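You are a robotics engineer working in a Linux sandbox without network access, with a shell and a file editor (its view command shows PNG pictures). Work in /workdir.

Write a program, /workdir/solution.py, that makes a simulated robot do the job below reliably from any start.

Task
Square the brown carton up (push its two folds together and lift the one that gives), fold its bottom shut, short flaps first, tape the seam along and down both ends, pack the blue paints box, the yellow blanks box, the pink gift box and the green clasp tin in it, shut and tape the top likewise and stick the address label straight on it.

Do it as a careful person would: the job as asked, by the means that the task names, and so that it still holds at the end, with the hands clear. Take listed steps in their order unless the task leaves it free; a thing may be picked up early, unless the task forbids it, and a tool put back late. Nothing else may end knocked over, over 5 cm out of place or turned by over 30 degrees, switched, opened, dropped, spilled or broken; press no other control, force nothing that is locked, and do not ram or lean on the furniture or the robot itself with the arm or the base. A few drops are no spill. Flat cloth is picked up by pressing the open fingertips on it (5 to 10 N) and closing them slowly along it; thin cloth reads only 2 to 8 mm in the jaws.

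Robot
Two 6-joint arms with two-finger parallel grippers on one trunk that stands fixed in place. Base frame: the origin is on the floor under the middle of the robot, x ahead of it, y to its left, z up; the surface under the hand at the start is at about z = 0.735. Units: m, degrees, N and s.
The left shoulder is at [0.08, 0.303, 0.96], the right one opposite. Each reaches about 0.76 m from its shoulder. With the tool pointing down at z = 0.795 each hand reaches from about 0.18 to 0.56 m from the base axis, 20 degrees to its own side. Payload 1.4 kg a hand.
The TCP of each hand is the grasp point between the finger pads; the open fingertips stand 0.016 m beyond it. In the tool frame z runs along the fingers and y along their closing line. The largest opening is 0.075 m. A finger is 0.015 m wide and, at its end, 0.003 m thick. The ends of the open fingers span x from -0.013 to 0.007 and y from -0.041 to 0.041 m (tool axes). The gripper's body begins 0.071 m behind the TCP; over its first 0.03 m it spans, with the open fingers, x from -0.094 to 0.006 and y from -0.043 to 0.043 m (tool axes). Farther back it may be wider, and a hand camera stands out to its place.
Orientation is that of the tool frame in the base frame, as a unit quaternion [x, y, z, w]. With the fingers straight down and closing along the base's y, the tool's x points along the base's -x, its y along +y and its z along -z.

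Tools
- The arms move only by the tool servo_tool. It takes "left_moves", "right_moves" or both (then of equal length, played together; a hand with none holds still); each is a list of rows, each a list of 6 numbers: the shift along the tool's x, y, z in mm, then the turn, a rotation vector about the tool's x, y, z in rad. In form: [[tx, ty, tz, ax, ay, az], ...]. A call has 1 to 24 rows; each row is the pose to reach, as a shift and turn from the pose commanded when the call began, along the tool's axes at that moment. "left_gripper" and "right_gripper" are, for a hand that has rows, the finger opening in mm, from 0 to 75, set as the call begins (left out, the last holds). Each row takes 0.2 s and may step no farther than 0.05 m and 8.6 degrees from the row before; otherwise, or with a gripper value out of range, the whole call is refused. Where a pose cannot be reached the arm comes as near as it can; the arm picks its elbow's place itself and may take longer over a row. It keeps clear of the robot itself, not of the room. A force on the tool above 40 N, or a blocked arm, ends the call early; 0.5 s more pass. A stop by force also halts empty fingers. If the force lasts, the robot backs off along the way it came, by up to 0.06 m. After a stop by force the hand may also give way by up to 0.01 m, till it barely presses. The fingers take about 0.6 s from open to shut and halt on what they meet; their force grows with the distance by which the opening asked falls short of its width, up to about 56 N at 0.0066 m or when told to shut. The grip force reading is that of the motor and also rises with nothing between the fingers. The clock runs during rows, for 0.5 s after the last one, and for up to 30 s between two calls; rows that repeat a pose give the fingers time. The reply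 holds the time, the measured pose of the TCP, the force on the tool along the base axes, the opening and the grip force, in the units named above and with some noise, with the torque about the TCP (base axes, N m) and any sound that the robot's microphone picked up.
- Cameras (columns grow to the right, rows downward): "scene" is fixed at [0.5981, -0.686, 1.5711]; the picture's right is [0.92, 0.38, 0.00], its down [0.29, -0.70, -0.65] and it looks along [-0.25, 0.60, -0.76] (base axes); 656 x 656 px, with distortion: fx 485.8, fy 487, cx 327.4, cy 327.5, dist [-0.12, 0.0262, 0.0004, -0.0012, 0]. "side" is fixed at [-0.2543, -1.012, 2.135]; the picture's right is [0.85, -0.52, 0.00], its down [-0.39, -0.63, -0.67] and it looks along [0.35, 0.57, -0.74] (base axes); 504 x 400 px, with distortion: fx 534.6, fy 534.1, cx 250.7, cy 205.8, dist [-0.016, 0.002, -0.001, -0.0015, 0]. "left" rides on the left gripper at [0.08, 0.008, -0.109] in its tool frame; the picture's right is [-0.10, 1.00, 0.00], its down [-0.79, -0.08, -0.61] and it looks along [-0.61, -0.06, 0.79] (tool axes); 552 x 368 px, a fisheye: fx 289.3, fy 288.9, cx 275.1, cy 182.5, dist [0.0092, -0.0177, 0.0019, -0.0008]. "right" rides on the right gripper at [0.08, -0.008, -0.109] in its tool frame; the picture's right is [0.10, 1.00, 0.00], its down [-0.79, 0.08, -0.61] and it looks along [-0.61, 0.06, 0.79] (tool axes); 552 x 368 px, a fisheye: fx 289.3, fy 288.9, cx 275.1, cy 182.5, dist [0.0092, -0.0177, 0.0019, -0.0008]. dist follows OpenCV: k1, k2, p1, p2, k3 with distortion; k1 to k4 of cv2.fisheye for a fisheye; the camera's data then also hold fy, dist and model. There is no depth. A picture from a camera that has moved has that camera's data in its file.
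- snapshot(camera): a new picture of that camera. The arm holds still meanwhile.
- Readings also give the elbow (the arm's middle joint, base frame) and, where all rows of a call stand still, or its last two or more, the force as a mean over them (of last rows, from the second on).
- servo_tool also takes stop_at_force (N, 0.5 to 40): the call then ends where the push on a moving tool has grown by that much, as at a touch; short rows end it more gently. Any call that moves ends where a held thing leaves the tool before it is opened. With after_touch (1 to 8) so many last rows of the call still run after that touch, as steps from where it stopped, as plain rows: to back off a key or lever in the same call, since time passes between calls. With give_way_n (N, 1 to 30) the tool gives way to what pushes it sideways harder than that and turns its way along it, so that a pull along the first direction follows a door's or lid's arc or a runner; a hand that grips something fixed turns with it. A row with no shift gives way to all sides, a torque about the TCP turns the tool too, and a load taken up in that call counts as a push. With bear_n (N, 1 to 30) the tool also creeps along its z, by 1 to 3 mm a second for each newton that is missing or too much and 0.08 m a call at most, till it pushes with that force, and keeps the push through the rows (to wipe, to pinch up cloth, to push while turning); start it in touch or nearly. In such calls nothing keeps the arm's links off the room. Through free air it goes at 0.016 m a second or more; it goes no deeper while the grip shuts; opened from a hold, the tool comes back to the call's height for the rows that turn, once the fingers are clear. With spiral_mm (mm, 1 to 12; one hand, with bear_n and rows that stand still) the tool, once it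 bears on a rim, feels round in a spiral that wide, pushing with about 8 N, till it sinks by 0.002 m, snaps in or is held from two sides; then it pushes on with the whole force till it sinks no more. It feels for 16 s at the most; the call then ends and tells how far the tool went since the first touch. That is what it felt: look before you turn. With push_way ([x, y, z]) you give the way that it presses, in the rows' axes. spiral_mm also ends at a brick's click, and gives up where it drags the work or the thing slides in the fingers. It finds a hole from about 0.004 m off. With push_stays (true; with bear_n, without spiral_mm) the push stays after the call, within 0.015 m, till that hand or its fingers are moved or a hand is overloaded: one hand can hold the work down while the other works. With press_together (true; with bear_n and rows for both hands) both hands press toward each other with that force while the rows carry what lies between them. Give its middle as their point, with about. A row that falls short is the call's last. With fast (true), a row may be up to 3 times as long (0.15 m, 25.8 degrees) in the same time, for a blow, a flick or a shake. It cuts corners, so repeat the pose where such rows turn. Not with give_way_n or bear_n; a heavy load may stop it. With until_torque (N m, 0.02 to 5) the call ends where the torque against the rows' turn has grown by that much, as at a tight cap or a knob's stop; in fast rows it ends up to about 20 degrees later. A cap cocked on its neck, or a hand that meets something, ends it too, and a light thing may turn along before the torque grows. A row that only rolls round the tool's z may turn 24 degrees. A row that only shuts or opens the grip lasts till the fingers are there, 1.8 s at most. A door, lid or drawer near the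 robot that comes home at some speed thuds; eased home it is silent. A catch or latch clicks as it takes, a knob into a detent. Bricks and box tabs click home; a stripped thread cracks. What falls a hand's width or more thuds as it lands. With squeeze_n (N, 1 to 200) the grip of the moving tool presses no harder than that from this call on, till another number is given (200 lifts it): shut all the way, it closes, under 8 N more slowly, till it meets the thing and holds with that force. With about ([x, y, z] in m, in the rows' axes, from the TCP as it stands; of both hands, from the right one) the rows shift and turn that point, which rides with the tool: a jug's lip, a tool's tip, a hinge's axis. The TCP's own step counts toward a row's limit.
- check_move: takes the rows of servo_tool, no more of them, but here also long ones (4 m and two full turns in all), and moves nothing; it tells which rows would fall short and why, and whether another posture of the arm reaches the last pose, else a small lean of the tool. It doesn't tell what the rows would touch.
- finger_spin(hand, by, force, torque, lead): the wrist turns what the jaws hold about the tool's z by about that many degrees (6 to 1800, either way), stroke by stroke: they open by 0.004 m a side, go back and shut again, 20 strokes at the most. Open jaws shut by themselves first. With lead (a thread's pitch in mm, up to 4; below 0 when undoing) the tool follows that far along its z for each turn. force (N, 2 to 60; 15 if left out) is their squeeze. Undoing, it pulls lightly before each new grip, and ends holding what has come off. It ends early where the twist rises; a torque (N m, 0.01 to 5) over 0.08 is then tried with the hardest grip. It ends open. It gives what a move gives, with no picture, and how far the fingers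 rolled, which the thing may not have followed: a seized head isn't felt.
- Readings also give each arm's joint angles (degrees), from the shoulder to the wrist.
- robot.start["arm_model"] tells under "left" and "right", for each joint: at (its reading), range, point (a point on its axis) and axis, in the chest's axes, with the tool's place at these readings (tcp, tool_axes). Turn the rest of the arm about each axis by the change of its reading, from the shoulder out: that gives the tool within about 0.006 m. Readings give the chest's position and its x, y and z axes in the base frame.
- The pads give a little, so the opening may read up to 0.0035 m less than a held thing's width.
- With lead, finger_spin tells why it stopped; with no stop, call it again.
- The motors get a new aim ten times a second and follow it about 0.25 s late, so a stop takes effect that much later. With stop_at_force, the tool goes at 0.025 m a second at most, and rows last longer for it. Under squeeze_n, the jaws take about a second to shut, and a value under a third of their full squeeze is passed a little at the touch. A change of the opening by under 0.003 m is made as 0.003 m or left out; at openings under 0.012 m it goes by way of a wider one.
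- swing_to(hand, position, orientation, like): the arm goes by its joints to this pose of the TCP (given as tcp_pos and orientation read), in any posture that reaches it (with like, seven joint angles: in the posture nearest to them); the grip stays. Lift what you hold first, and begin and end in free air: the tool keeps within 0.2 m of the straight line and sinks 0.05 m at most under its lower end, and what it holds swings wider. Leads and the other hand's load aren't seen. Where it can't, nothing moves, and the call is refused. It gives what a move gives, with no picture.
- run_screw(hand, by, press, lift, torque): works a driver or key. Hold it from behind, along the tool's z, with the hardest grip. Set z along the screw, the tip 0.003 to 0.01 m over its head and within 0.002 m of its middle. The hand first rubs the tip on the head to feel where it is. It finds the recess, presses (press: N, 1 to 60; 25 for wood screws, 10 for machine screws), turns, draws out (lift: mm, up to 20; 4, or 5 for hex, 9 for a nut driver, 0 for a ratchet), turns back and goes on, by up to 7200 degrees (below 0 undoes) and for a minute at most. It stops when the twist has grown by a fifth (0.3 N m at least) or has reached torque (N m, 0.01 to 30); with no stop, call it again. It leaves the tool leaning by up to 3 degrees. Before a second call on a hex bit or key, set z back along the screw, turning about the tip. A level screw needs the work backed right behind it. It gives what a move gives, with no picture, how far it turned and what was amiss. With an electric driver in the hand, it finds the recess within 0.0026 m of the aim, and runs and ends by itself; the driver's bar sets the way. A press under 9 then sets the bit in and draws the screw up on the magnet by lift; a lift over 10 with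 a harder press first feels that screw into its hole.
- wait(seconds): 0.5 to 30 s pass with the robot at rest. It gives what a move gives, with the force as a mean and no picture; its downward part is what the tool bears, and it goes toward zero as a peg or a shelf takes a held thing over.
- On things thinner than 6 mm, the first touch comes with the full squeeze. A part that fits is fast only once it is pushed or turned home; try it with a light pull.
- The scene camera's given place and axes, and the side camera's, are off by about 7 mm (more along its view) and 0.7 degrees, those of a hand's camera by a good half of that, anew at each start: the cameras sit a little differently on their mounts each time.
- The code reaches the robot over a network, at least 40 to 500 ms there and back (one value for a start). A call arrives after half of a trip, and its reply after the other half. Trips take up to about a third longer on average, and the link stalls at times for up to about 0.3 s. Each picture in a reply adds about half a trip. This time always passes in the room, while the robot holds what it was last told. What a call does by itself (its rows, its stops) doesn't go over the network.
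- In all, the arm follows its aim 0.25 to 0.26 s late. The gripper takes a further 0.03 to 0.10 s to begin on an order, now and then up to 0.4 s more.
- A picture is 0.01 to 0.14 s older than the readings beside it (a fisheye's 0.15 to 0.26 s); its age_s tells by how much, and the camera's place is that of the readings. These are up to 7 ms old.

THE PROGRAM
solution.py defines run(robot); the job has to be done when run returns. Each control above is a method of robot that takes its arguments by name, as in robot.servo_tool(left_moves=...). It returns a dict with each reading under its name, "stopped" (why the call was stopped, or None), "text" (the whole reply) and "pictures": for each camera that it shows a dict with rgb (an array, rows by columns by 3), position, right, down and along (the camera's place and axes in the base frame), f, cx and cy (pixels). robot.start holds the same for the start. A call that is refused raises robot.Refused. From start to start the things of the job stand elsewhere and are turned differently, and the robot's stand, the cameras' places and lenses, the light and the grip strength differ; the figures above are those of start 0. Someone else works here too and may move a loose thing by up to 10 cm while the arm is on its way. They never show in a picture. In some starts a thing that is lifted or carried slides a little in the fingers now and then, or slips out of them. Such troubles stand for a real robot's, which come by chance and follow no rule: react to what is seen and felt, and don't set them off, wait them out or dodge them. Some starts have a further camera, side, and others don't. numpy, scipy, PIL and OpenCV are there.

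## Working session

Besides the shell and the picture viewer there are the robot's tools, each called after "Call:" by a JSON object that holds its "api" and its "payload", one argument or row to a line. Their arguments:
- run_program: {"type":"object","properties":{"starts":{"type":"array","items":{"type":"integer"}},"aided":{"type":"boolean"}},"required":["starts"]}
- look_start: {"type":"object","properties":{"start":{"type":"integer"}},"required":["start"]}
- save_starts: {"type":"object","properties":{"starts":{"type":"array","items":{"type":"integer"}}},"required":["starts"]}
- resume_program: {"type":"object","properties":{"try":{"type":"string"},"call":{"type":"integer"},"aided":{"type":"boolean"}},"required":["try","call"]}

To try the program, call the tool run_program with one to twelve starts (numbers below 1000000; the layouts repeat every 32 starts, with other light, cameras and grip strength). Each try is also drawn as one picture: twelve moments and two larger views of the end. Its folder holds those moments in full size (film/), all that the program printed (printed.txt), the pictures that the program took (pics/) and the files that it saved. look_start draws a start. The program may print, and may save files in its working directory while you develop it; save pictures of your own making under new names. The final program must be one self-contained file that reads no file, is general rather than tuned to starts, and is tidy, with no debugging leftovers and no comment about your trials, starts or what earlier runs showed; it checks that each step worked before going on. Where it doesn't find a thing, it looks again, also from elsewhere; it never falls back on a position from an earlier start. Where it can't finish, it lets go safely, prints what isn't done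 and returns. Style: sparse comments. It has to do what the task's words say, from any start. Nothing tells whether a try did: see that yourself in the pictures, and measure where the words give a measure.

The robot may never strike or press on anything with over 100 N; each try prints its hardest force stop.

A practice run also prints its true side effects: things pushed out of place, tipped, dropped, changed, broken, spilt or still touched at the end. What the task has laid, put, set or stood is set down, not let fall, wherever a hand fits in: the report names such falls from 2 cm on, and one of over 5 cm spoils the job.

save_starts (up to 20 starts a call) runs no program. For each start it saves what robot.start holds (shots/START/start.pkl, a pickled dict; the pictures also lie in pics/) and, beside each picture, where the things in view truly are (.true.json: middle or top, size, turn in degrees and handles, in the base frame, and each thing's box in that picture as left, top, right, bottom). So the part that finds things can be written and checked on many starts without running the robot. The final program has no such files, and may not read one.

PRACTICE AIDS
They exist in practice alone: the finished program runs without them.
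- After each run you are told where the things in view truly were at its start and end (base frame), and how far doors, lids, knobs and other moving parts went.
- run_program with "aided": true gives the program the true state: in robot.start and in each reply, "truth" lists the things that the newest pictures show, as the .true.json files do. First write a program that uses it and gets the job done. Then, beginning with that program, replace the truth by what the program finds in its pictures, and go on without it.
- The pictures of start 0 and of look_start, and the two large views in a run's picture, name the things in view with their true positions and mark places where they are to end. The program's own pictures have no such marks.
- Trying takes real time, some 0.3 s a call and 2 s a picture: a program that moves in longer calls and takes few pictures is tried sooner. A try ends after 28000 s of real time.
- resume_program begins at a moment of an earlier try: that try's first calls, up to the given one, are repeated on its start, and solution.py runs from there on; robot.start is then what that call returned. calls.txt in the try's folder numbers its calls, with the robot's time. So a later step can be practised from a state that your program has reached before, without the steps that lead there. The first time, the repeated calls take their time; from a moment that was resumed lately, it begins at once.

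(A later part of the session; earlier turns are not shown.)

```bash
cd /workdir && cat dev/seal.py
```

```text
from setup import *

TOP, ROLLER_RADIUS, SEAM_SPAN, NEAR_RADIUS = 0.053, 0.012, 0.042, 0.056
END = HALF_LONG + CARD / 2


def hinge(B, wall):
    """The frame of an upper flap's crease, x outward and z up, by the heading of its wall in the carton's frame."""
    return B @ frame(R=rz(wall)) @ frame((HALF_SHORT, 0, 0.051) if wall % 180 else (HALF_LONG, 0, 0.047))


def on_flap(H, angle, radius, along, gap):
    return at(H, ry(-angle) @ vec(gap, along, radius))


def inward(H, angle):
    return -H[:3, :3] @ ry(-angle)[:, 0]


def on_short(B, arm, angle, gap=0.003, radius=None):
    H = hinge(B, 90 - 90 * arm.side)
    R = ry(np.interp(angle, (130, 150, 172), (25, 8, -10))) @ down(-90 * arm.side, 5 * (arm.side < 0))
    radius = radius or np.interp(angle, (45, 120, 150), (0.06, 0.05, 0.058))
    return arm.within(tip(on_flap(H, angle, radius, 0.025 * arm.side, gap), H[:3, :3] @ R), 1)


def on_near(B, angle, gap=0.002):
    H = hinge(B, 90)
    return tip(on_flap(H, angle, NEAR_RADIUS, 0.012, gap), H[:3, :3] @ down(180, np.interp(angle, (0, 90), (70, 45))))


def round_far(B, angle, ahead=0):
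    return tip(on_flap(hinge(B, -90), angle, 0.05, 0.068, 0), B[:3, :3] @ rx(-angle - ahead) @ down(180, 55))


def on_far(B, angle, radius=0.06):
    return tip(on_flap(hinge(B, -90), angle, radius, 0.068, 0.002), B[:3, :3] @ down(180, 55), TIP + (0, 0.025, 0))


def on_seam(B, lean=30):
    return B @ tip((0.07, 0, TOP), down(180, lean))


def gun_at(B, x, z, tilt):
    """The tape gun with its roller at x along the seam and z over it, and its handle tilted up from the way ahead."""
    return B @ frame((x, 0, TOP + z), ry(180 - tilt) @ rx(-90)) @ frame(-ROLLER)


def on_wall(middle, outward, arm, reach):
    """The shut fingertips against the wall that faces the heading outward."""
    n = rz(outward)[:, 0]
    return arm.within(tip(middle + n * reach, turn(np.cross(UP, n), 18) @ down(outward - 90 * arm.side + 15 * (arm.side < 0), 35)))


class Sealing(Setup):
    """Shutting and taping the flaps that are uppermost."""

    def turn_carton(self, yaw):
        """Clasp the standing carton by two fingertips, turn it towards a heading as far as the hands go and centre it on the bench."""
        B = self.box
        now = heading(B[:3, 0])
        axis = wrap(now - 95, 90) + 95
        half = (HALF_SHORT if round((now - axis) / 90) % 2 else HALF_LONG) + 0.005
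        by = np.clip(wrap(yaw - now + 120) - 120, 42 - axis, 140 - axis)
        to = frame((*self.bench[:2, 3], B[2, 3]), rz(now + by))

        def clasp(s, gap=0.0, high=0.0):
            middle = up(blend(B, to, s), 0.03 + high)[:3, 3]
            return {arm: on_wall(middle, axis + s * by + 90 - 90 * arm.side, arm, half + gap) for arm in self.arms}

        def squeeze(s, force):
            return {arm: -arm.side * force * rz(axis + s * by)[:, 0] for arm in self.arms}

        self.travel(clasp(0, 0.03, 0.06), {arm: 0 for arm in self.arms})
        self.move(clasp(0, 0.02))
        self.move(clasp(0), step=0.006, push=squeeze(0, 1))
        self.bear(squeeze(0, 5))
        self.tell('clasp', *self.arms)  #dbg
        n = 1 + int(abs(by) / 31)
        for k in range(n):
            way = [clasp(s) for s in (k + np.arange(1, 5) / 4) / n]
            self.move({arm: [poses[arm] for poses in way] for arm in self.arms}, step=0.015, swing=9, push=squeeze((k + 1) / n, 5))
            self.place_carton(blend(B, to, (k + 1) / n), self.upper, self.lower)
        self.tell('turned', *self.arms)  #dbg
        self.bear(squeeze(1, 0))
        self.move(clasp(1, 0.02))
        self.move(clasp(1, 0.03, 0.06))

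    def set_straight(self, yaw, slack=1.0):
        """Bring the standing carton to the bench with this heading."""
        for _ in range(7):
            B = self.see_carton()
            if abs(wrap(heading(B[:3, 0]) - yaw)) < 7 * slack and apart(up(self.bench, B[2, 3] - TABLE), B)[0] < 0.02 * slack:
                return B
            self.turn_carton(yaw)
        raise Failure('the carton does not turn')

    def shut_short(self, limit):
        """Fold both short flaps in beyond level, so that they stay; limit is how far the goods let the right one go."""
        B, arms = self.see_carton(loose=6), self.arms
        first = {arm: min(angle, 75) for arm, angle in zip(arms, self.upper)}
        self.travel({arm: arm.within(up(on_short(B, arm, first[arm], 0.025), 0.03)) for arm in arms}, {arm: 0 for arm in arms})
        self.move({arm: on_short(B, arm, first[arm], 0.025) for arm in arms})
        self.settle(*arms)
        for angles, force in (((0, 15, 30, 45), 2), ((60, 75, 90), 2.5), ((105, 120, 135), 3), ((150,), 4.5), ((172,), 4.5)):
            ways = {arm: np.clip(angles, first[arm], most) for arm, most in zip(arms, (172, limit))}
            self.move({arm: [on_short(B, arm, a) for a in way] for arm, way in ways.items()}, step=0.01,
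                      push={arm: force * inward(hinge(B, 90 - 90 * arm.side), way[-1]) for arm, way in ways.items()})
            self.tell(angles[-1], *arms)  #dbg
        self.move({arm: on_short(B, arm, 110, radius=0.05) for arm in arms}, step=0.015, push={arm: NONE for arm in arms})
        self.move({arm: on_short(B, arm, 80, 0.085, 0.03) for arm in arms})
        self.shear = np.clip(self.shear, -2, 2)
        self.see_carton((94, np.interp(limit, (112, 172), (62, 94)), *self.upper[2:]), 6)

    def twist_far(self, B, start, push):
        """Break the crease of the pinched far flap by turning the hand, and hold it half folded."""
        self.move({self.L: [round_far(B, a, 3) for a in np.linspace(min(start + 10, 55), 55, 5)] + [round_far(B, 38)]},
                  step=0.008, swing=5, push={self.L: push})
        self.tell('twist', self.L)  #dbg

    def fold_near(self, B, angle):
        """Push the near flap over, square to its face and as hard as it takes, against the left hand's pinch; then hold it down."""
        L, R = self.arms
        H, Y, force, radius = hinge(B, 90), B[:3, 1], 4 if angle < 20 else 2, NEAR_RADIUS
        self.move({R: on_near(B, angle)}, step=0.008)
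        for _ in range(14):
            aim = min(angle + 18, 90)
            push = force * inward(H, (angle + aim) / 2) + np.clip(300 * (NEAR_RADIUS - radius), -3, 3) * inward(H, angle - 90)
            self.move({R: on_near(B, aim), L: L.goal}, step=0.008, push={R: push, L: -(push @ Y) * Y - 1.5 * UP})
            x, _, z = at(inv(H), R.touch - L.lag * (1, 1, 0))
            angle, radius = np.degrees(np.arctan2(-x, z)), np.hypot(x, z)
            self.tell((round(force, 1), round(angle), round(radius * 1000)), L, R)  #dbg
            force = np.clip(force + np.clip((aim - angle - 5) / 6, -2, 2), 2, 11)
            if radius < 0.025 or angle > 76 and radius < 0.064:
                break
        if radius > 0.025 and angle > 76:
            self.move({R: shifted(R.goal, R.lag * (1, 1, 0)), L: L.goal}, rows=2, push={R: -12 * UP, L: NONE})
        if R.push[2] > -12 or abs(at(inv(B), R.touch)[2] - TOP) > 0.016:
            raise Failure('the near flap does not go down')

    def press_far(self, B):
        """Press the half folded far flap down with one finger, while the right hand keeps the carton from sliding."""
        L, R = self.arms
        L.contact = TIP + (0, 0.025, 0)
        for _ in range(3):
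            self.move({L: on_far(B, 30, 0.057), R: R.goal}, swing=5, push={L: NONE, R: -12 * UP}, jaws={L: 0.05})
            B = self.see_carton((90, 90, 90, 28), 3, shift=0.015, least=0.45)
            for angle, force in ((42, 3), (57, 4.5), (73, 6.5), (90, 8)):
                force *= inward(hinge(B, -90), min(angle + 12, 90))
                self.move({L: on_far(B, angle), R: R.goal}, step=0.006, push={L: force, R: force * (-1, -1, 0) - 12 * UP})
                self.tell(angle, L, R)  #dbg
            if L.lag[2] < 0.009:
                L.contact = TIP
                return B
        raise Failure('the far flap does not go down')

    def shut_long(self, packed):
        """Fold the long flaps down, the near one against the pinched far one, and leave the left hand holding the seam."""
        L, R = self.arms
        B = self.see_carton(loose=6)
        near, far = np.clip(self.upper[2:], -15, 60)
        pinning = R.within(B @ tip((-0.065, 0.02, 0.042), down(0, 45)))
        self.travel({L: L.within(round_far(B, far) @ frame((0, 0, -0.065))), R: R.within(up(pinning, 0.075)) if packed else on_near(B, near, 0.025)},
                    {L: 0.05, R: 0 if packed else 0.07})
        self.settle(L, R)
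        self.move({L: round_far(B, far), R: pinning if packed else R.goal}, step=0.012, push={R: -3 * UP * packed})
        self.grip(L, 0, rows=3)
        self.tell('pinch', L, R)  #dbg
        if not 0.0012 < L.width < 0.006:
            raise Failure('the far flap is not pinched')
        if packed:
            self.twist_far(B, far, -3 * UP)
            self.move({R: R.within(up(pinning, 0.033) @ frame((0, 0, -0.07)))}, push={R: NONE})
            self.place_carton(B, (90, 90, near, 38), self.lower)
            self.travel({R: on_near(B, near, 0.025)}, {R: 0.07})
        self.fold_near(B, near)
        if not packed:
            self.twist_far(B, far, -UP)
        B = self.press_far(B)
        self.move({L: on_seam(B, 55)}, rows=3, push={L: -10 * UP}, jaws={L: SEAM_SPAN})
        self.move({L: L.goal, R: R.goal}, rows=3, push={L: -13 * UP, R: NONE})
        self.move({R: shifted(R.goal, (-0.02, -0.1, 0.06))})
        self.move({L: on_seam(B)}, rows=3, push={L: -16 * UP})
        self.place_carton(B, SHUT, self.lower)
        self.tell('hold', L)  #dbg
        if abs(L.lag[2]) > 0.012:
            raise Failure('the long flaps are not shut')

    def hold_seam(self):
        self.travel({self.L: up(on_seam(self.box), 0.04)}, {self.L: SEAM_SPAN})
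        self.move({self.L: on_seam(self.box)}, step=0.012)
        self.bear({self.L: -14 * UP})

    def lay_strip(self, stop):
        """Roll tape up the right end and along the seam to x = stop, and cut it; the left hand holds the carton until the roller nears it."""
        L, R = self.arms
        B = self.see_carton(shift=0.015, least=0.45)
        X, wall, held = B[:3, 0], -END - ROLLER_RADIUS, L.goal

        def roll(x, z, tilt=112, along=0.0, lift=0.0, **options):
            goals, push = {R: gun_at(B, x, z, tilt) @ R.hold}, {R: along * X + lift * UP}
            if L.push.any():
                goals[L], push[L] = held, -along * X - 16 * UP
            self.heard = ''
            self.move(goals, push=push, **options)
            self.tell_gun(B, (x, z, tilt, along, lift))  #dbg
            return at(inv(B), R.touch) - TOP * UP

        self.travel({R: gun_at(B, wall - 0.04, 0.02, 115) @ R.hold})
        roll(wall - 0.03, -0.045)
        for depth in (0, 0.008, 0.016, 0.024, 0.032):
            off = roll(wall + depth, -0.045, along=1, step=0.008, rows=2)[0] - wall
            if R.pressing @ X > 1.3:
                break
        else:
            raise Failure('the roller does not meet the carton')
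        lever = np.cross(R.pose[:3, 2], R.touch - R.pose[:3, 3]) @ X
        self.load(R, 'gun', R.hold @ frame(R=rz(np.degrees(off / lever))))
        roll(wall - 0.006, -0.056, rows=2)
        roll(wall, -0.052, along=2, rows=2)
        roll(wall, -0.046, along=5.5, lift=0.5, rows=3)
        roll(wall, -0.012, along=5.5, lift=0.5, step=0.007)
        if 'rip' not in self.heard:
            roll(wall - 0.03, -0.012)
            raise Failure('the tape does not take hold')
        for z in (0.002, 0.008, 0.015, 0.023, 0.032):
            if roll(wall + 0.002, z, along=3.5, lift=0.5, step=0.005)[0] > wall + 0.011:
                break
        else:
            raise Failure('the roller does not get over the edge')
        x = max(at(inv(B), R.touch)[0], -0.1)
        roll(x, ROLLER_RADIUS, along=0.5, lift=-2, step=0.008)
        roll(x + 0.005, ROLLER_RADIUS, along=0.5, lift=-5.5, rows=2)
        roll(-0.02, ROLLER_RADIUS, 100, 0.5, -5.5, step=0.009)
        laid = 'rip' in self.heard
        if stop > -0.02:
            self.bear({L: NONE}, rows=3)
            self.move({L: L.within(shifted(L.goal, 0.09 * X + 0.04 * UP))})
            self.stand_aside(at(B, TOP * UP)[None], [L])
            roll(stop, ROLLER_RADIUS, 90, 0.5, -5.5, step=0.009)
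        roll(stop + 0.003, ROLLER_RADIUS, 115, lift=-3)
        roll(stop + 0.003, ROLLER_RADIUS, 126, lift=-3)
        roll(stop - 0.02, 0.09, 110)
        if not laid:
            raise Failure('the tape does not run')

    def tell_gun(self, B, what):  #dbg
        say(self.robot.n, 'roll', vec(*what) * (1000, 1000, 1, 1, 1), 'at', ((at(inv(B), self.R.touch) - TOP * UP) * 1000).round(0), 'P', (self.R.pressing @ B[:3, :3]).round(1), self.heard, self.robot.gun(self.R, B))  #dbg

    def park_gun(self):
        if self.R.held:
            self.attempt(self.relay_gun, self.park, FOR_TAPING, arms=[self.R])

    def tape_end(self, stop, packed=False):
        """Lay one strip from the right end, after shutting the long flaps if they stand open."""
        self.park_gun()
        self.see_flaps()
        self.set_straight(SEAM, 1.6)
        if min(self.upper[2:]) < 80:
            self.shut_long(packed)
        else:
            self.hold_seam()
        self.take(self.R, 'gun', FOR_TAPING)
        self.checkpoint('gun')  #dbg
        self.lay_strip(stop)
        self.park_gun()
        if self.L.push.any():
            self.bear({self.L: NONE})
            self.move({self.L: up(self.L.goal, 0.04)})
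        self.see_flaps()
        if min(self.upper[2:]) < 80:
            raise Failure('the tape does not hold the flaps')
        if not self.taped(stop):
            raise Failure('the tape does not cover the seam')
        self.rub_down([self.box @ frame((x, 0, TOP)) for x in (-0.082, -0.092, -0.102)], 0.026)

    def taped(self, stop):
        """Whether the scene camera shows tape over the seam as far as x = stop, and down the right end if that faces it."""
        pic, across = self.look('scene'), (-0.058, 0.058, -0.006, 0.006)
        faces = [grid(np.linspace(-0.098, stop, 12), across, TOP)]
        if at(inv(self.box), pic.T[:3, 3])[0] < -0.3:
            faces.append(grid(TOP - vec(0.015, 0.022, 0.029), across, -END)[..., ::-1])
        for face in faces:
            P = at(self.box, face)
            shown = pic.shows(P.reshape(-1, 3)).reshape(-1, 4).all(1)
            depth = np.linalg.norm(sample(pic.chroma, pic.pixel(P)), axis=2)[shown]
            gain = depth[:, 2:].min(1) - depth[:, :2].min(1)
            say('  tape', (gain * 100).round())  #dbg
            if len(gain) > 2 and np.mean(gain > 0.05) < 0.6:
                return False
        return True

    def rub_down(self, spots, width):
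        """Press the right hand's fingertips on these spots, one after another."""
        R = self.R
        poses = [R.within(spot @ tip(NONE, down(0, 35))) for spot in spots]
        if apart(R.goal, poses[0])[0] > 0.1:
            self.travel({R: R.within(up(poses[0], 0.04))}, {R: width})
        for T in poses:
            self.move({R: [up(T, 0.012), T]}, step=0.012, jaws={R: width})
            self.bear({R: -6 * UP})
            self.move({R: up(T, 0.012)}, rows=2, push={R: NONE})
        self.move({R: R.within(up(R.goal, 0.03))})

    def see_flaps(self):
        """Find the standing carton and how far its long flaps have sprung back."""
        self.stand_aside(filling(self.space['carton'])[:, :3], self.arms)
        pic, high, fits = self.look('scene'), self.box[2, 3], []
        shape = carton_shape(lambda x: planar(x, high), self.lower)
        for near, far in itertools.product(*[(45, 90) if angle > 80 else (0, 45) for angle in self.upper[2:]]):
            x = np.r_[self.box[:2, 3], heading(self.box[:3, 0]), self.shear, self.upper[:2], near, far]
            x = seek([pic], shape, x, 0.06, range(-18, 19, 6))
            for k in (6, 7):
                angles = (90,) if x[k] == 90 else x[k] + np.arange(-20, 21, 8)
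                x = max((np.r_[x[:k], angle, x[k + 1:]] for angle in angles), key=lambda x: likeness(pic, shape, x))
            fits.append(Fit([pic], shape, x, (0.03, 0.03, 10, 2, 5, 5, 5, 5), (9, 6, 4, 3, 2.5)))
        x = max(fits, key=lambda fit: fit.support + (fit.count - np.abs(fit.x[4:] - self.upper).sum()) / 2000).x
        say('  flaps', *['%d,%d:%.2f/%d' % (*f.x[6:], f.support, f.count) for f in fits])  #dbg
        self.place_carton(planar(x, high), x[4:], self.lower)
        return self.see_carton(loose=5)

    def seal(self, packed):
        """Shut the flaps that are uppermost and tape them with two strips that overlap, one from each end."""
        self.attempt(self.set_straight, SEAM)
        self.attempt(self.shut_short, 112 if packed else 172)
        self.checkpoint('short')  #dbg
        self.attempt(self.tape_end, 0.055, packed, tries=4)
        self.checkpoint('strip')  #dbg
        self.attempt(self.set_straight, SEAM - 180)
        self.place_carton(self.box @ frame(R=rz(180)), SHUT, self.lower)
        self.checkpoint('round')  #dbg
        self.attempt(self.tape_end, -0.02, tries=4)
```

```bash
cd /workdir && cat dev/work.py dev/harness.py
```

```text
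from seal import *

FLOOR = 0.0085
# For each turn of the carton about its seam, the height of its middle.
POSTURES = {180: 0.127, -90: 0.077, 90: 0.077, 0: 0.053}
# Where each of the goods enters the carton and where it ends: x, x, y, z, and its tilt away from the wall.
STOWAGE = {'blue': (-0.035, -0.058, 0.037, FLOOR, 15), 'yellow': (-0.04, -0.062, -0.037, FLOOR, -15),
           'pink': (-0.04, -0.06, -0.03, FLOOR + GOODS['yellow'][2], -8), 'green': (0.025, 0.024, 0.028, FLOOR, 6)}
LABEL_PINCH, LABEL_SIDE = 0.046, -0.029
ON_CARTON = frame((0, LABEL_SIDE, TOP), rz(180))
LABEL = Shape([('white', [(*p, 0) for p in oblong(-0.057, 0.057, -0.038, 0.038)])])


def on_end(pivot, yaw, arm, gap):
    """One corner of the shut fingertips against an end wall, so that the carton can swing about it."""
    R = rz(yaw + 90 - 90 * arm.side)
    return tip(pivot + R[:, 0] * (END + 0.003 + gap), R @ rx(-30 * arm.side) @ down(180, 40, -120 * arm.side))


class Job(Sealing):
    """Turning the carton over, packing and labelling it."""

    def see_posture(self):
        """How the carton with its shut bottom is turned about its seam, and its place."""
        x = np.r_[self.box[:2, 3], heading(self.box[:3, 0]), 0, OPEN]
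        self.stand_aside(filling(self.space['carton'])[:, :3], self.arms)
        pic, fits = self.look('scene'), []
        for roll, high in POSTURES.items():
            shape = carton_shape(lambda x, T=frame(high * UP, rx(roll)): planar(x) @ T, SHUT)
            fit = Fit([pic], shape, seek([pic], shape, x, 0.08, range(-24, 25, 8)), (0.03, 0.03, 10, 0, 4, 4, 4, 4), (9, 6, 4, 3, 2.5))
            fits.append((fit.count * fit.support, roll, fit, shape))
        _, roll, fit, shape = max(fits, key=lambda f: f[0])
        say('postures', [(f[1], round(f[0])) for f in fits]); self.robot.judge_carton(pic, shape, fit)  #dbg
        if fit.support < 0.6:
            raise Failure('the carton is not as it should be')
        self.place_carton(planar(fit.x) @ frame(POSTURES[roll] * UP, rx(roll)), fit.x[4:], SHUT)
        return roll, fit.x[:3]

    def swing(self, pivot, high, low, yaw):
        """Hang the carton between two fingertips at a pivot, let it swing round and set it down on the bench."""
        def clasp(p, yaw, gap=0.0):
            return {arm: on_end(p, yaw, arm, gap) for arm in self.arms}

        def squeeze(yaw, force):
            return {arm: -arm.side * force * rz(yaw)[:, 0] for arm in self.arms}

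        now, spot = heading(self.box[:3, 0]), self.bench[:3, 3]
        self.travel(clasp(pivot, now, 0.022), {arm: 0 for arm in self.arms})
        self.settle(*self.arms)
        self.move(clasp(pivot, now), step=0.006, push=squeeze(now, 1))
        self.bear(squeeze(now, 6))
        self.tell('clasp', *self.arms)  #dbg
        self.space['carton'] = [(frame(spot + 0.09 * UP, rz(yaw)), (0.112, 0.13, 0.09))]
        self.move(clasp(spot + (high - 0.03) * UP, 98), step=0.012, push=squeeze(98, 6))
        self.move(clasp(spot + high * UP, 98), step=0.008)
        self.move(clasp(spot + high * UP, yaw), rows=8, push=squeeze(yaw, 6))
        self.tell('hung', *self.arms)  #dbg
        self.move(clasp(spot + low * UP, yaw), step=0.009)
        self.tell('down', *self.arms)  #dbg
        self.bear(squeeze(yaw, 0))
        self.move(clasp(spot + low * UP, yaw, 0.022))
        self.box = frame(spot, rz(yaw))

    def turn_upright(self):
        for _ in range(6):
            roll, x = self.see_posture()
            if roll == 0:
                return
            if roll == 180:
                self.swing(at(planar(x), (0, 0.05, 0.121)), 0.205, 0.128, 98)
            else:
                self.swing(at(planar(x), (0, -0.032 * np.sign(roll), 0.075)), 0.14, 0.084, SEAM)
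        raise Failure('the carton does not turn over')

    def fetch(self, name):
        """Take one of the goods as it has to be held for packing, moving it first if that cannot be done where it is."""
        for _ in range(4):
            self.check_on(name)
            hold = self.packing_hold(name, self.seen[name])
            if hold is not None:
                return self.take(self.packer(name), name, hold)
            if not self.restage(name, self.turning):
                self.slide(name, self.turning)
        raise Failure(f'the {WORDS[name]} cannot be taken')

    def lies_inside(self, name):
        """Whether the packing hand's camera shows one of the goods in the carton, from where it is or from above."""
        arm = self.packer(name)
        points = at(self.box, grid(np.arange(-0.105, 0.106, 0.005), np.arange(-0.07, 0.071, 0.005)))
        for again in (False, True):
            pic = self.peer(arm, self.box[:3, 3]) if again else self.look(arm.name)
            if pic:
                match, blue = (from_above([pic], tint, points)[0].astype(np.float32) for tint in (name, 'blue'))
                if name == 'yellow':
                    match *= 1 - cv2.dilate(blue, np.ones((5, 5)))
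                say('  inside', name, match.sum())  #dbg
                if match.sum() > 16:
                    return True
        return False

    def stow(self, name):
        arm = self.packer(name)
        if not arm.held:
            if name not in self.space and self.lies_inside(name):
                return
            self.find_again(name)
            self.fetch(name)
        F, (entry, x, y, z, tilt) = up(self.see_carton(loose=4), TABLE - self.box[2, 3]), STOWAGE[name]
        facing = heading(-arm.hold[:3, 0])
        hold = frame(R=rz(90 + 90 * arm.side - facing + wrap(facing, 180) * (name != 'green'))) @ arm.hold

        def pose(x, y, z, share=1.0):
            return F @ frame((x, y, z), rx(tilt * share)) @ hold

        z += 0.025 * abs(np.sin(np.radians(tilt)))
        way = [arm.within(pose(entry, 0, 0.215, 0), 6), arm.within(pose(entry, 0.6 * y, 0.137, 0.6), 4), arm.within(pose(x + 0.002, y, 0.097), 2)]
        self.travel({arm: way[0]})
        self.settle(arm)
        self.move({arm: way[1:]}, step=0.015)
        self.settle(arm)
        self.tell('in', arm)  #dbg
        self.move({arm: [pose(x + 0.002, y, z + 0.01), pose(x, y, z - 0.002)]}, step=0.011)
        self.tell('set', arm)  #dbg
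        if arm.lag[2] > 0.017 or np.hypot(*arm.lag[:2]) > 0.025:
            self.move({arm: way[::-1]}, step=0.02)
            raise Failure(f'the {WORDS[name]} does not go in')
        self.unload(arm)
        self.grip(arm, arm.width + 0.011, rows=3)
        self.move({arm: [pose(x + 0.002, y, z + 0.03), *way[::-1]]}, step=0.02)
        self.tell('out', arm)  #dbg
        if not self.lies_inside(name):
            raise Failure(f'the {WORDS[name]} is not in the carton')

    def pack(self):
        self.attempt(self.set_straight, SEAM)
        for name in STOWAGE:
            self.stand_aside(filling(self.space['carton'])[:, :3], [self.other(self.packer(name))])
            self.attempt(self.stow, name, tries=4)
            self.checkpoint(name)  #dbg

    def return_gun(self):
        if self.gun_home is not None:
            self.attempt(self.relay_gun, self.gun_home, self.by_handle)
            self.gun_home = None

    def peel_label(self):
        """Pinch the label's free end and lift it off the feeder; gives the hold."""
        L = self.L
        self.check_on('label')
        pic = self.peer(L, vec(*self.seen['label'][:2], TABLE + LABEL_HIGH))
        if pic and not self.note_down('label', self.refit('label', [pic], self.seen['label'], 0.025), 0.5, 0.3):
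            self.search('label')
        A, roomy = planar(self.seen['label'], TABLE + LABEL_HIGH), self.roomy(L, 0.026, ('label',))
        holds = [tip((-LABEL_PINCH, 0, 0), down(yaw, lean, -90)) for lean in (65, 72, 57, 50) for yaw in (0, 12, -12, 24, -24)]
        hold = next((h for h in holds if all(roomy(A @ h @ frame((0, 0, -back)), 3, 0.01) for back in (0, 0.05))), holds[0])
        self.travel({L: A @ hold @ frame((0, 0, -0.05))}, {L: 0.026})
        self.move({L: A @ hold @ frame((0, 0, -0.025))}, step=0.015)
        self.settle(L)
        self.move({L: A @ hold}, step=0.008)
        self.grip(L, 0, rows=6)
        self.tell(('label', L.width), L)  #dbg
        self.move({L: up(A @ hold, 0.02)}, step=0.006)
        self.move({L: L.within(up(A @ hold @ frame((0, 0, -0.02)), 0.07))}, step=0.012)
        self.travel({L: up(self.box @ ON_CARTON @ hold, 0.08)})
        white, shown = from_above([self.look('scene')], 'white', at(A, grid(np.linspace(-0.045, 0.045, 7), np.linspace(-0.028, 0.028, 5))))
        say('  feeder', white.mean(), shown.mean())  #dbg
        if white.sum() > 0.6 * max(shown.sum(), 8):
            raise Failure('the label is still on the feeder')
        return hold

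    def stick_label(self):
        L, R = self.arms
        self.attempt(self.set_straight, SEAM)
        hold = self.attempt(self.peel_label)
        self.checkpoint('peeled')  #dbg
        B = self.box
        A = B @ ON_CARTON

        def dab(x, high=0.0):
            return R.within(B @ tip((x, LABEL_SIDE, TOP + high), down(0, 35)))

        self.settle(L)
        self.move({L: [up(A @ hold, 0.04), up(A @ hold, 0.006)]}, step=0.008)
        self.travel({R: dab(-0.04, 0.04)}, {R: 0.036})
        for x in (-0.04, -0.005):
            self.move({R: [dab(x, 0.015), dab(x)]}, step=0.01, push={R: NONE})
            self.bear({R: -6 * UP})
        self.grip(L, 0.008, rows=3)
        self.move({L: shifted(L.goal, 0.05 * B[:3, 0])}, step=0.008)
        self.move({L: L.within(shifted(L.goal, 0.04 * B[:3, 0] + 0.055 * UP))})
        self.stand_aside(at(B, TOP * UP)[None], [L])
        self.move({R: up(R.goal, 0.012)}, rows=2, push={R: NONE})
        for width, xs in ((0.056, (0.02, 0.046, -0.02, -0.046)), (0.016, (-0.046, -0.015, 0.015, 0.046))):
            self.rub_down([B @ frame((x, LABEL_SIDE, TOP)) for x in xs], width)
        self.stand_aside(at(B, TOP * UP)[None], [R])
        self.see_label()

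    def see_label(self):
        """Make sure that the label lies on the carton, and straight."""
        B = self.see_carton()
        pic, shape = self.look('scene'), LABEL.posed(lambda x: planar(x, B[2, 3] + TOP))
        x = seek([pic], shape, np.r_[(B @ ON_CARTON)[:2, 3], heading(B[:3, 0])], 0.03, range(-16, 17, 4))
        fit = Fit([pic], shape, x, (0.02, 0.02, 10))
        say('  label', at(inv(B), (*fit.x[:2], 0))[:2], wrap(fit.x[2] - heading(B[:3, 0]), 180), fit.support, fit.count, fit.shown)  #dbg
        if fit.support < 0.5 or abs(wrap(fit.x[2] - heading(B[:3, 0]), 180)) > 8:
            raise Failure('the label is not straight on the carton')

    def stand_bottom_up(self):
        self.attempt(self.drag_flat)
        self.attempt(self.square_up, tries=4)

    def steps(self):
        return (('finding the things', lambda: self.attempt(self.get_bearings)),
                ('making room', self.clear_table),
                ('squaring the carton', self.stand_bottom_up),
                ('shutting and taping the bottom', lambda: self.seal(False)),
                ('turning the carton upright', lambda: self.attempt(self.turn_upright)),
                ('packing', self.pack),
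                ('shutting and taping the top', lambda: self.seal(True)),
                ('putting the tape gun back', self.return_gun),
                ('labelling', self.stick_label))

    def give_up(self):
        """Put down what is held, return the tape gun and draw the hands back, as far as that can be done."""
        def put_back(arm):
            if arm.held in GOODS:
                self.put(arm, self.seen[arm.held])

        def draw_back():
            self.stand_aside(vec(0.45, 0, TABLE)[None], self.arms)

        self.withdraw(self.arms)
        for step, *args in ((put_back, self.L), (put_back, self.R), (self.park_gun,), (self.return_gun,), (draw_back,)):
            with contextlib.suppress(Failure):
                self.attempt(step, *args, tries=1)


def run(robot):
    robot = Spy(robot)  #dbg
    job = Job(robot)
    steps = job.steps()
    for k, (what, step) in enumerate(steps):
        say('#####', what, robot.n)  #dbg
        try:
            step()
        except (Failure, ValueError, robot.Refused) as trouble:
            say('FAILED', what, trouble, traceback.format_exc())  #dbg
            print(f'Stopped because {trouble}. Not done: ' + '; '.join(what for what, _ in steps[k:]) + '.')
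            job.give_up()
            return
        keep(job, what)  #dbg
    print('The carton is packed, sealed and labelled.')
import pickle, os, sys, time, traceback
import numpy as np
np.set_printoptions(precision=3,suppress=True,linewidth=200)
_log=None
def say(*a):
    global _log
    if _log is None: _log=open('log.txt','w')
    print(*a,file=_log,flush=True)
class Spy:
    """Counts calls, logs replies and keeps the newest truth."""
    def __init__(s,robot,n=0):
        s._r=robot; s.peeking=0; s.start=robot.start; s.Refused=robot.Refused; s.n=n; s.truth={}; s.log=[]; s._take(robot.start)
    def _take(s,r):
        for t in r.get('truth') or []: s.truth[t['name']]=dict(t,n=s.n)
    def __getattr__(s,name):
        if name.startswith('__'): raise AttributeError(name)
        f=getattr(s._r,name)
        def g(**k):
            r=f(**k); s.n+=1; s._take(r); s.last=r
            extra=[l for l in r['text'].split('\n') if not l.startswith(('clock','left_','right_','chest','left joints','right joints','stops so far','stopped in row'))]
            if name!='snapshot' and (extra or r.get('stopped')): say('  [%d]'%s.n,name,r.get('stopped'),extra)
            return r
        return g
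    def saw(s,c,pic):
        import cv2
        os.makedirs('snaps',exist_ok=True); p=s.last['pictures'][c]
        pickle.dump(({k:v for k,v in p.items() if k!='rgb'},pic.T,pic.blind.astype(np.float32),pic.cast,s.last.get('truth')),open(f'snaps/{s.n:04d}_{c}.pkl','wb')); cv2.imwrite(f'snaps/{s.n:04d}_{c}.png',p['rgb'][:,:,::-1])
    def judge(s,name,fit):
        import vt
        x=vt.true_x(s.truth,name); d=None if x is None else np.r_[(fit.x-x)[:2]*1000,vt.wrap((fit.x-x)[2],vt.SIGNS[name][3] or 1e-9)].round(1)
        say(s.n,'saw',name,fit.x,'%.2f/%d'%(fit.support,fit.count),'err',d)
    def peek(s):
        if not getattr(s,'peeking',0): return ''
        s.snapshot(camera='scene'); return s.carton()
    def gun(s,arm,B):
        if not getattr(s,'peeking',0): return ''
        import seal as M
        s.snapshot(camera='scene'); t=s.truth.get('red tape gun')
        if not t or t['n']!=s.n or not t.get('handles'): return s.carton()
        G=arm.pose@M.inv(arm.hold); c=M.vec(*t['centre']); d=M.unit(M.vec(*t['handles'][0])-c); m=G[:3,:3]@M.unit(M.vec(-.093,-.018,0))
        T=M.frame(c,M.Rot.from_rotvec(np.cross(m,d)).as_matrix()@G[:3,:3]); a=s.truth.get('brown carton')
        Bt=B
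        if a and a['n']==s.n:
            c=min((M.vec(*a['centre'])+M.rz(a['yaw'])@M.vec(0,k,0) for k in (.075,-.075)),key=lambda c:np.linalg.norm(c-B[:3,3])); h=M.heading(B[:3,0])
            Bt=M.frame(c,M.rz(h+M.wrap(a['yaw']-h,180)))
        X=(M.inv(Bt)@T)[:3,0]
        return 'TRUE %s tilt %.0f'%(((M.at(M.inv(Bt)@T,(.142,-.05,0))-(0,0,.053))*1000).round(0),np.degrees(np.arctan2(-X[2],-X[0])))
    def judge_carton(s,pic,shape,fit):
        import vt,cv2
        im=vt.show(pic,shape,fit.x); os.makedirs('fits',exist_ok=True)
        cv2.imwrite(f'fits/{s.n:04d}.jpg',vt.crop(im,pic,shape.corners(fit.x).reshape(-1,3).mean(0),130))
        say(s.n,'carton',fit.x[:2],fit.x[2:].round(0),'%.2f/%d shown %.2f'%(fit.support,fit.count,fit.shown),'|',s.carton())
    def __getstate__(s): return {}
    def __setstate__(s,d): pass
    def carton(s):
        o=[]
        for k,t in s.truth.items():
            if 'carton' in k and t['n']>=s.n-2:
                k=k.replace('brown carton','').strip()
                if 'now' in t: abs(t['now'])>2.5 and o.append(''.join(w[0] for w in k.split())+('k' if k.startswith('back') else '')+'=%g'%t['now'])
                elif not k: o.append('C%s y%g t%g'%(t['centre'],t['yaw'],t['tilt']))
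                else: pass
        return ' '.join(sorted(o))
def keep(g,tag=''):
    os.makedirs('ck',exist_ok=True); pickle.dump(g,open(f'ck/{g.robot.n}.pkl','wb')); say(f'== checkpoint {g.robot.n} {tag}')
def again(robot,run,n):
    g=pickle.load(open(f'/workdir/runs/{run}/ck/{n}.pkl','rb')); g.robot=Spy(robot,n)
    import rig
    if not hasattr(g,'space'): g.space=rig.Space()
    if type(robot).__name__=='Dry': robot.adopt(g,run,n)
    return g
def guarded(f):
    def run(robot):
        t=time.time(); trace()
        try: f(robot)
        except Exception: say(traceback.format_exc()); print('EXC',traceback.format_exc()[-600 if type(robot).__name__=='Dry' else -90:])
        say('real time',round(time.time()-t))
    return run

def trace():
    import rig
    plain=rig.Rig.send; f=open('trace.txt','w')
    def send(g,orders,jaws=None,**k):
        n=g.robot.n; aims={a:a.aim.copy() for a in orders}; plain(g,orders,jaws,**k); ok=1
        who=[x.name for x in traceback.extract_stack()[-6:-1] if x.name not in('run','<module>','<genexpr>','<lambda>')]
        for a in orders: print(n+1,g.robot.n,'/'.join(who[-3:]),a.name[0],len(orders[a]),'ok' if ok else 'STOP','q',aims[a].round(0),'dq',(a.link(a.motor,a.way)-aims[a]).round(1),'push',a.push.round(1),'P',a.pressing.round(1),'F',a.force,'w',a.width,file=f,flush=True)
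        return ok
    rig.Rig.send=send
```

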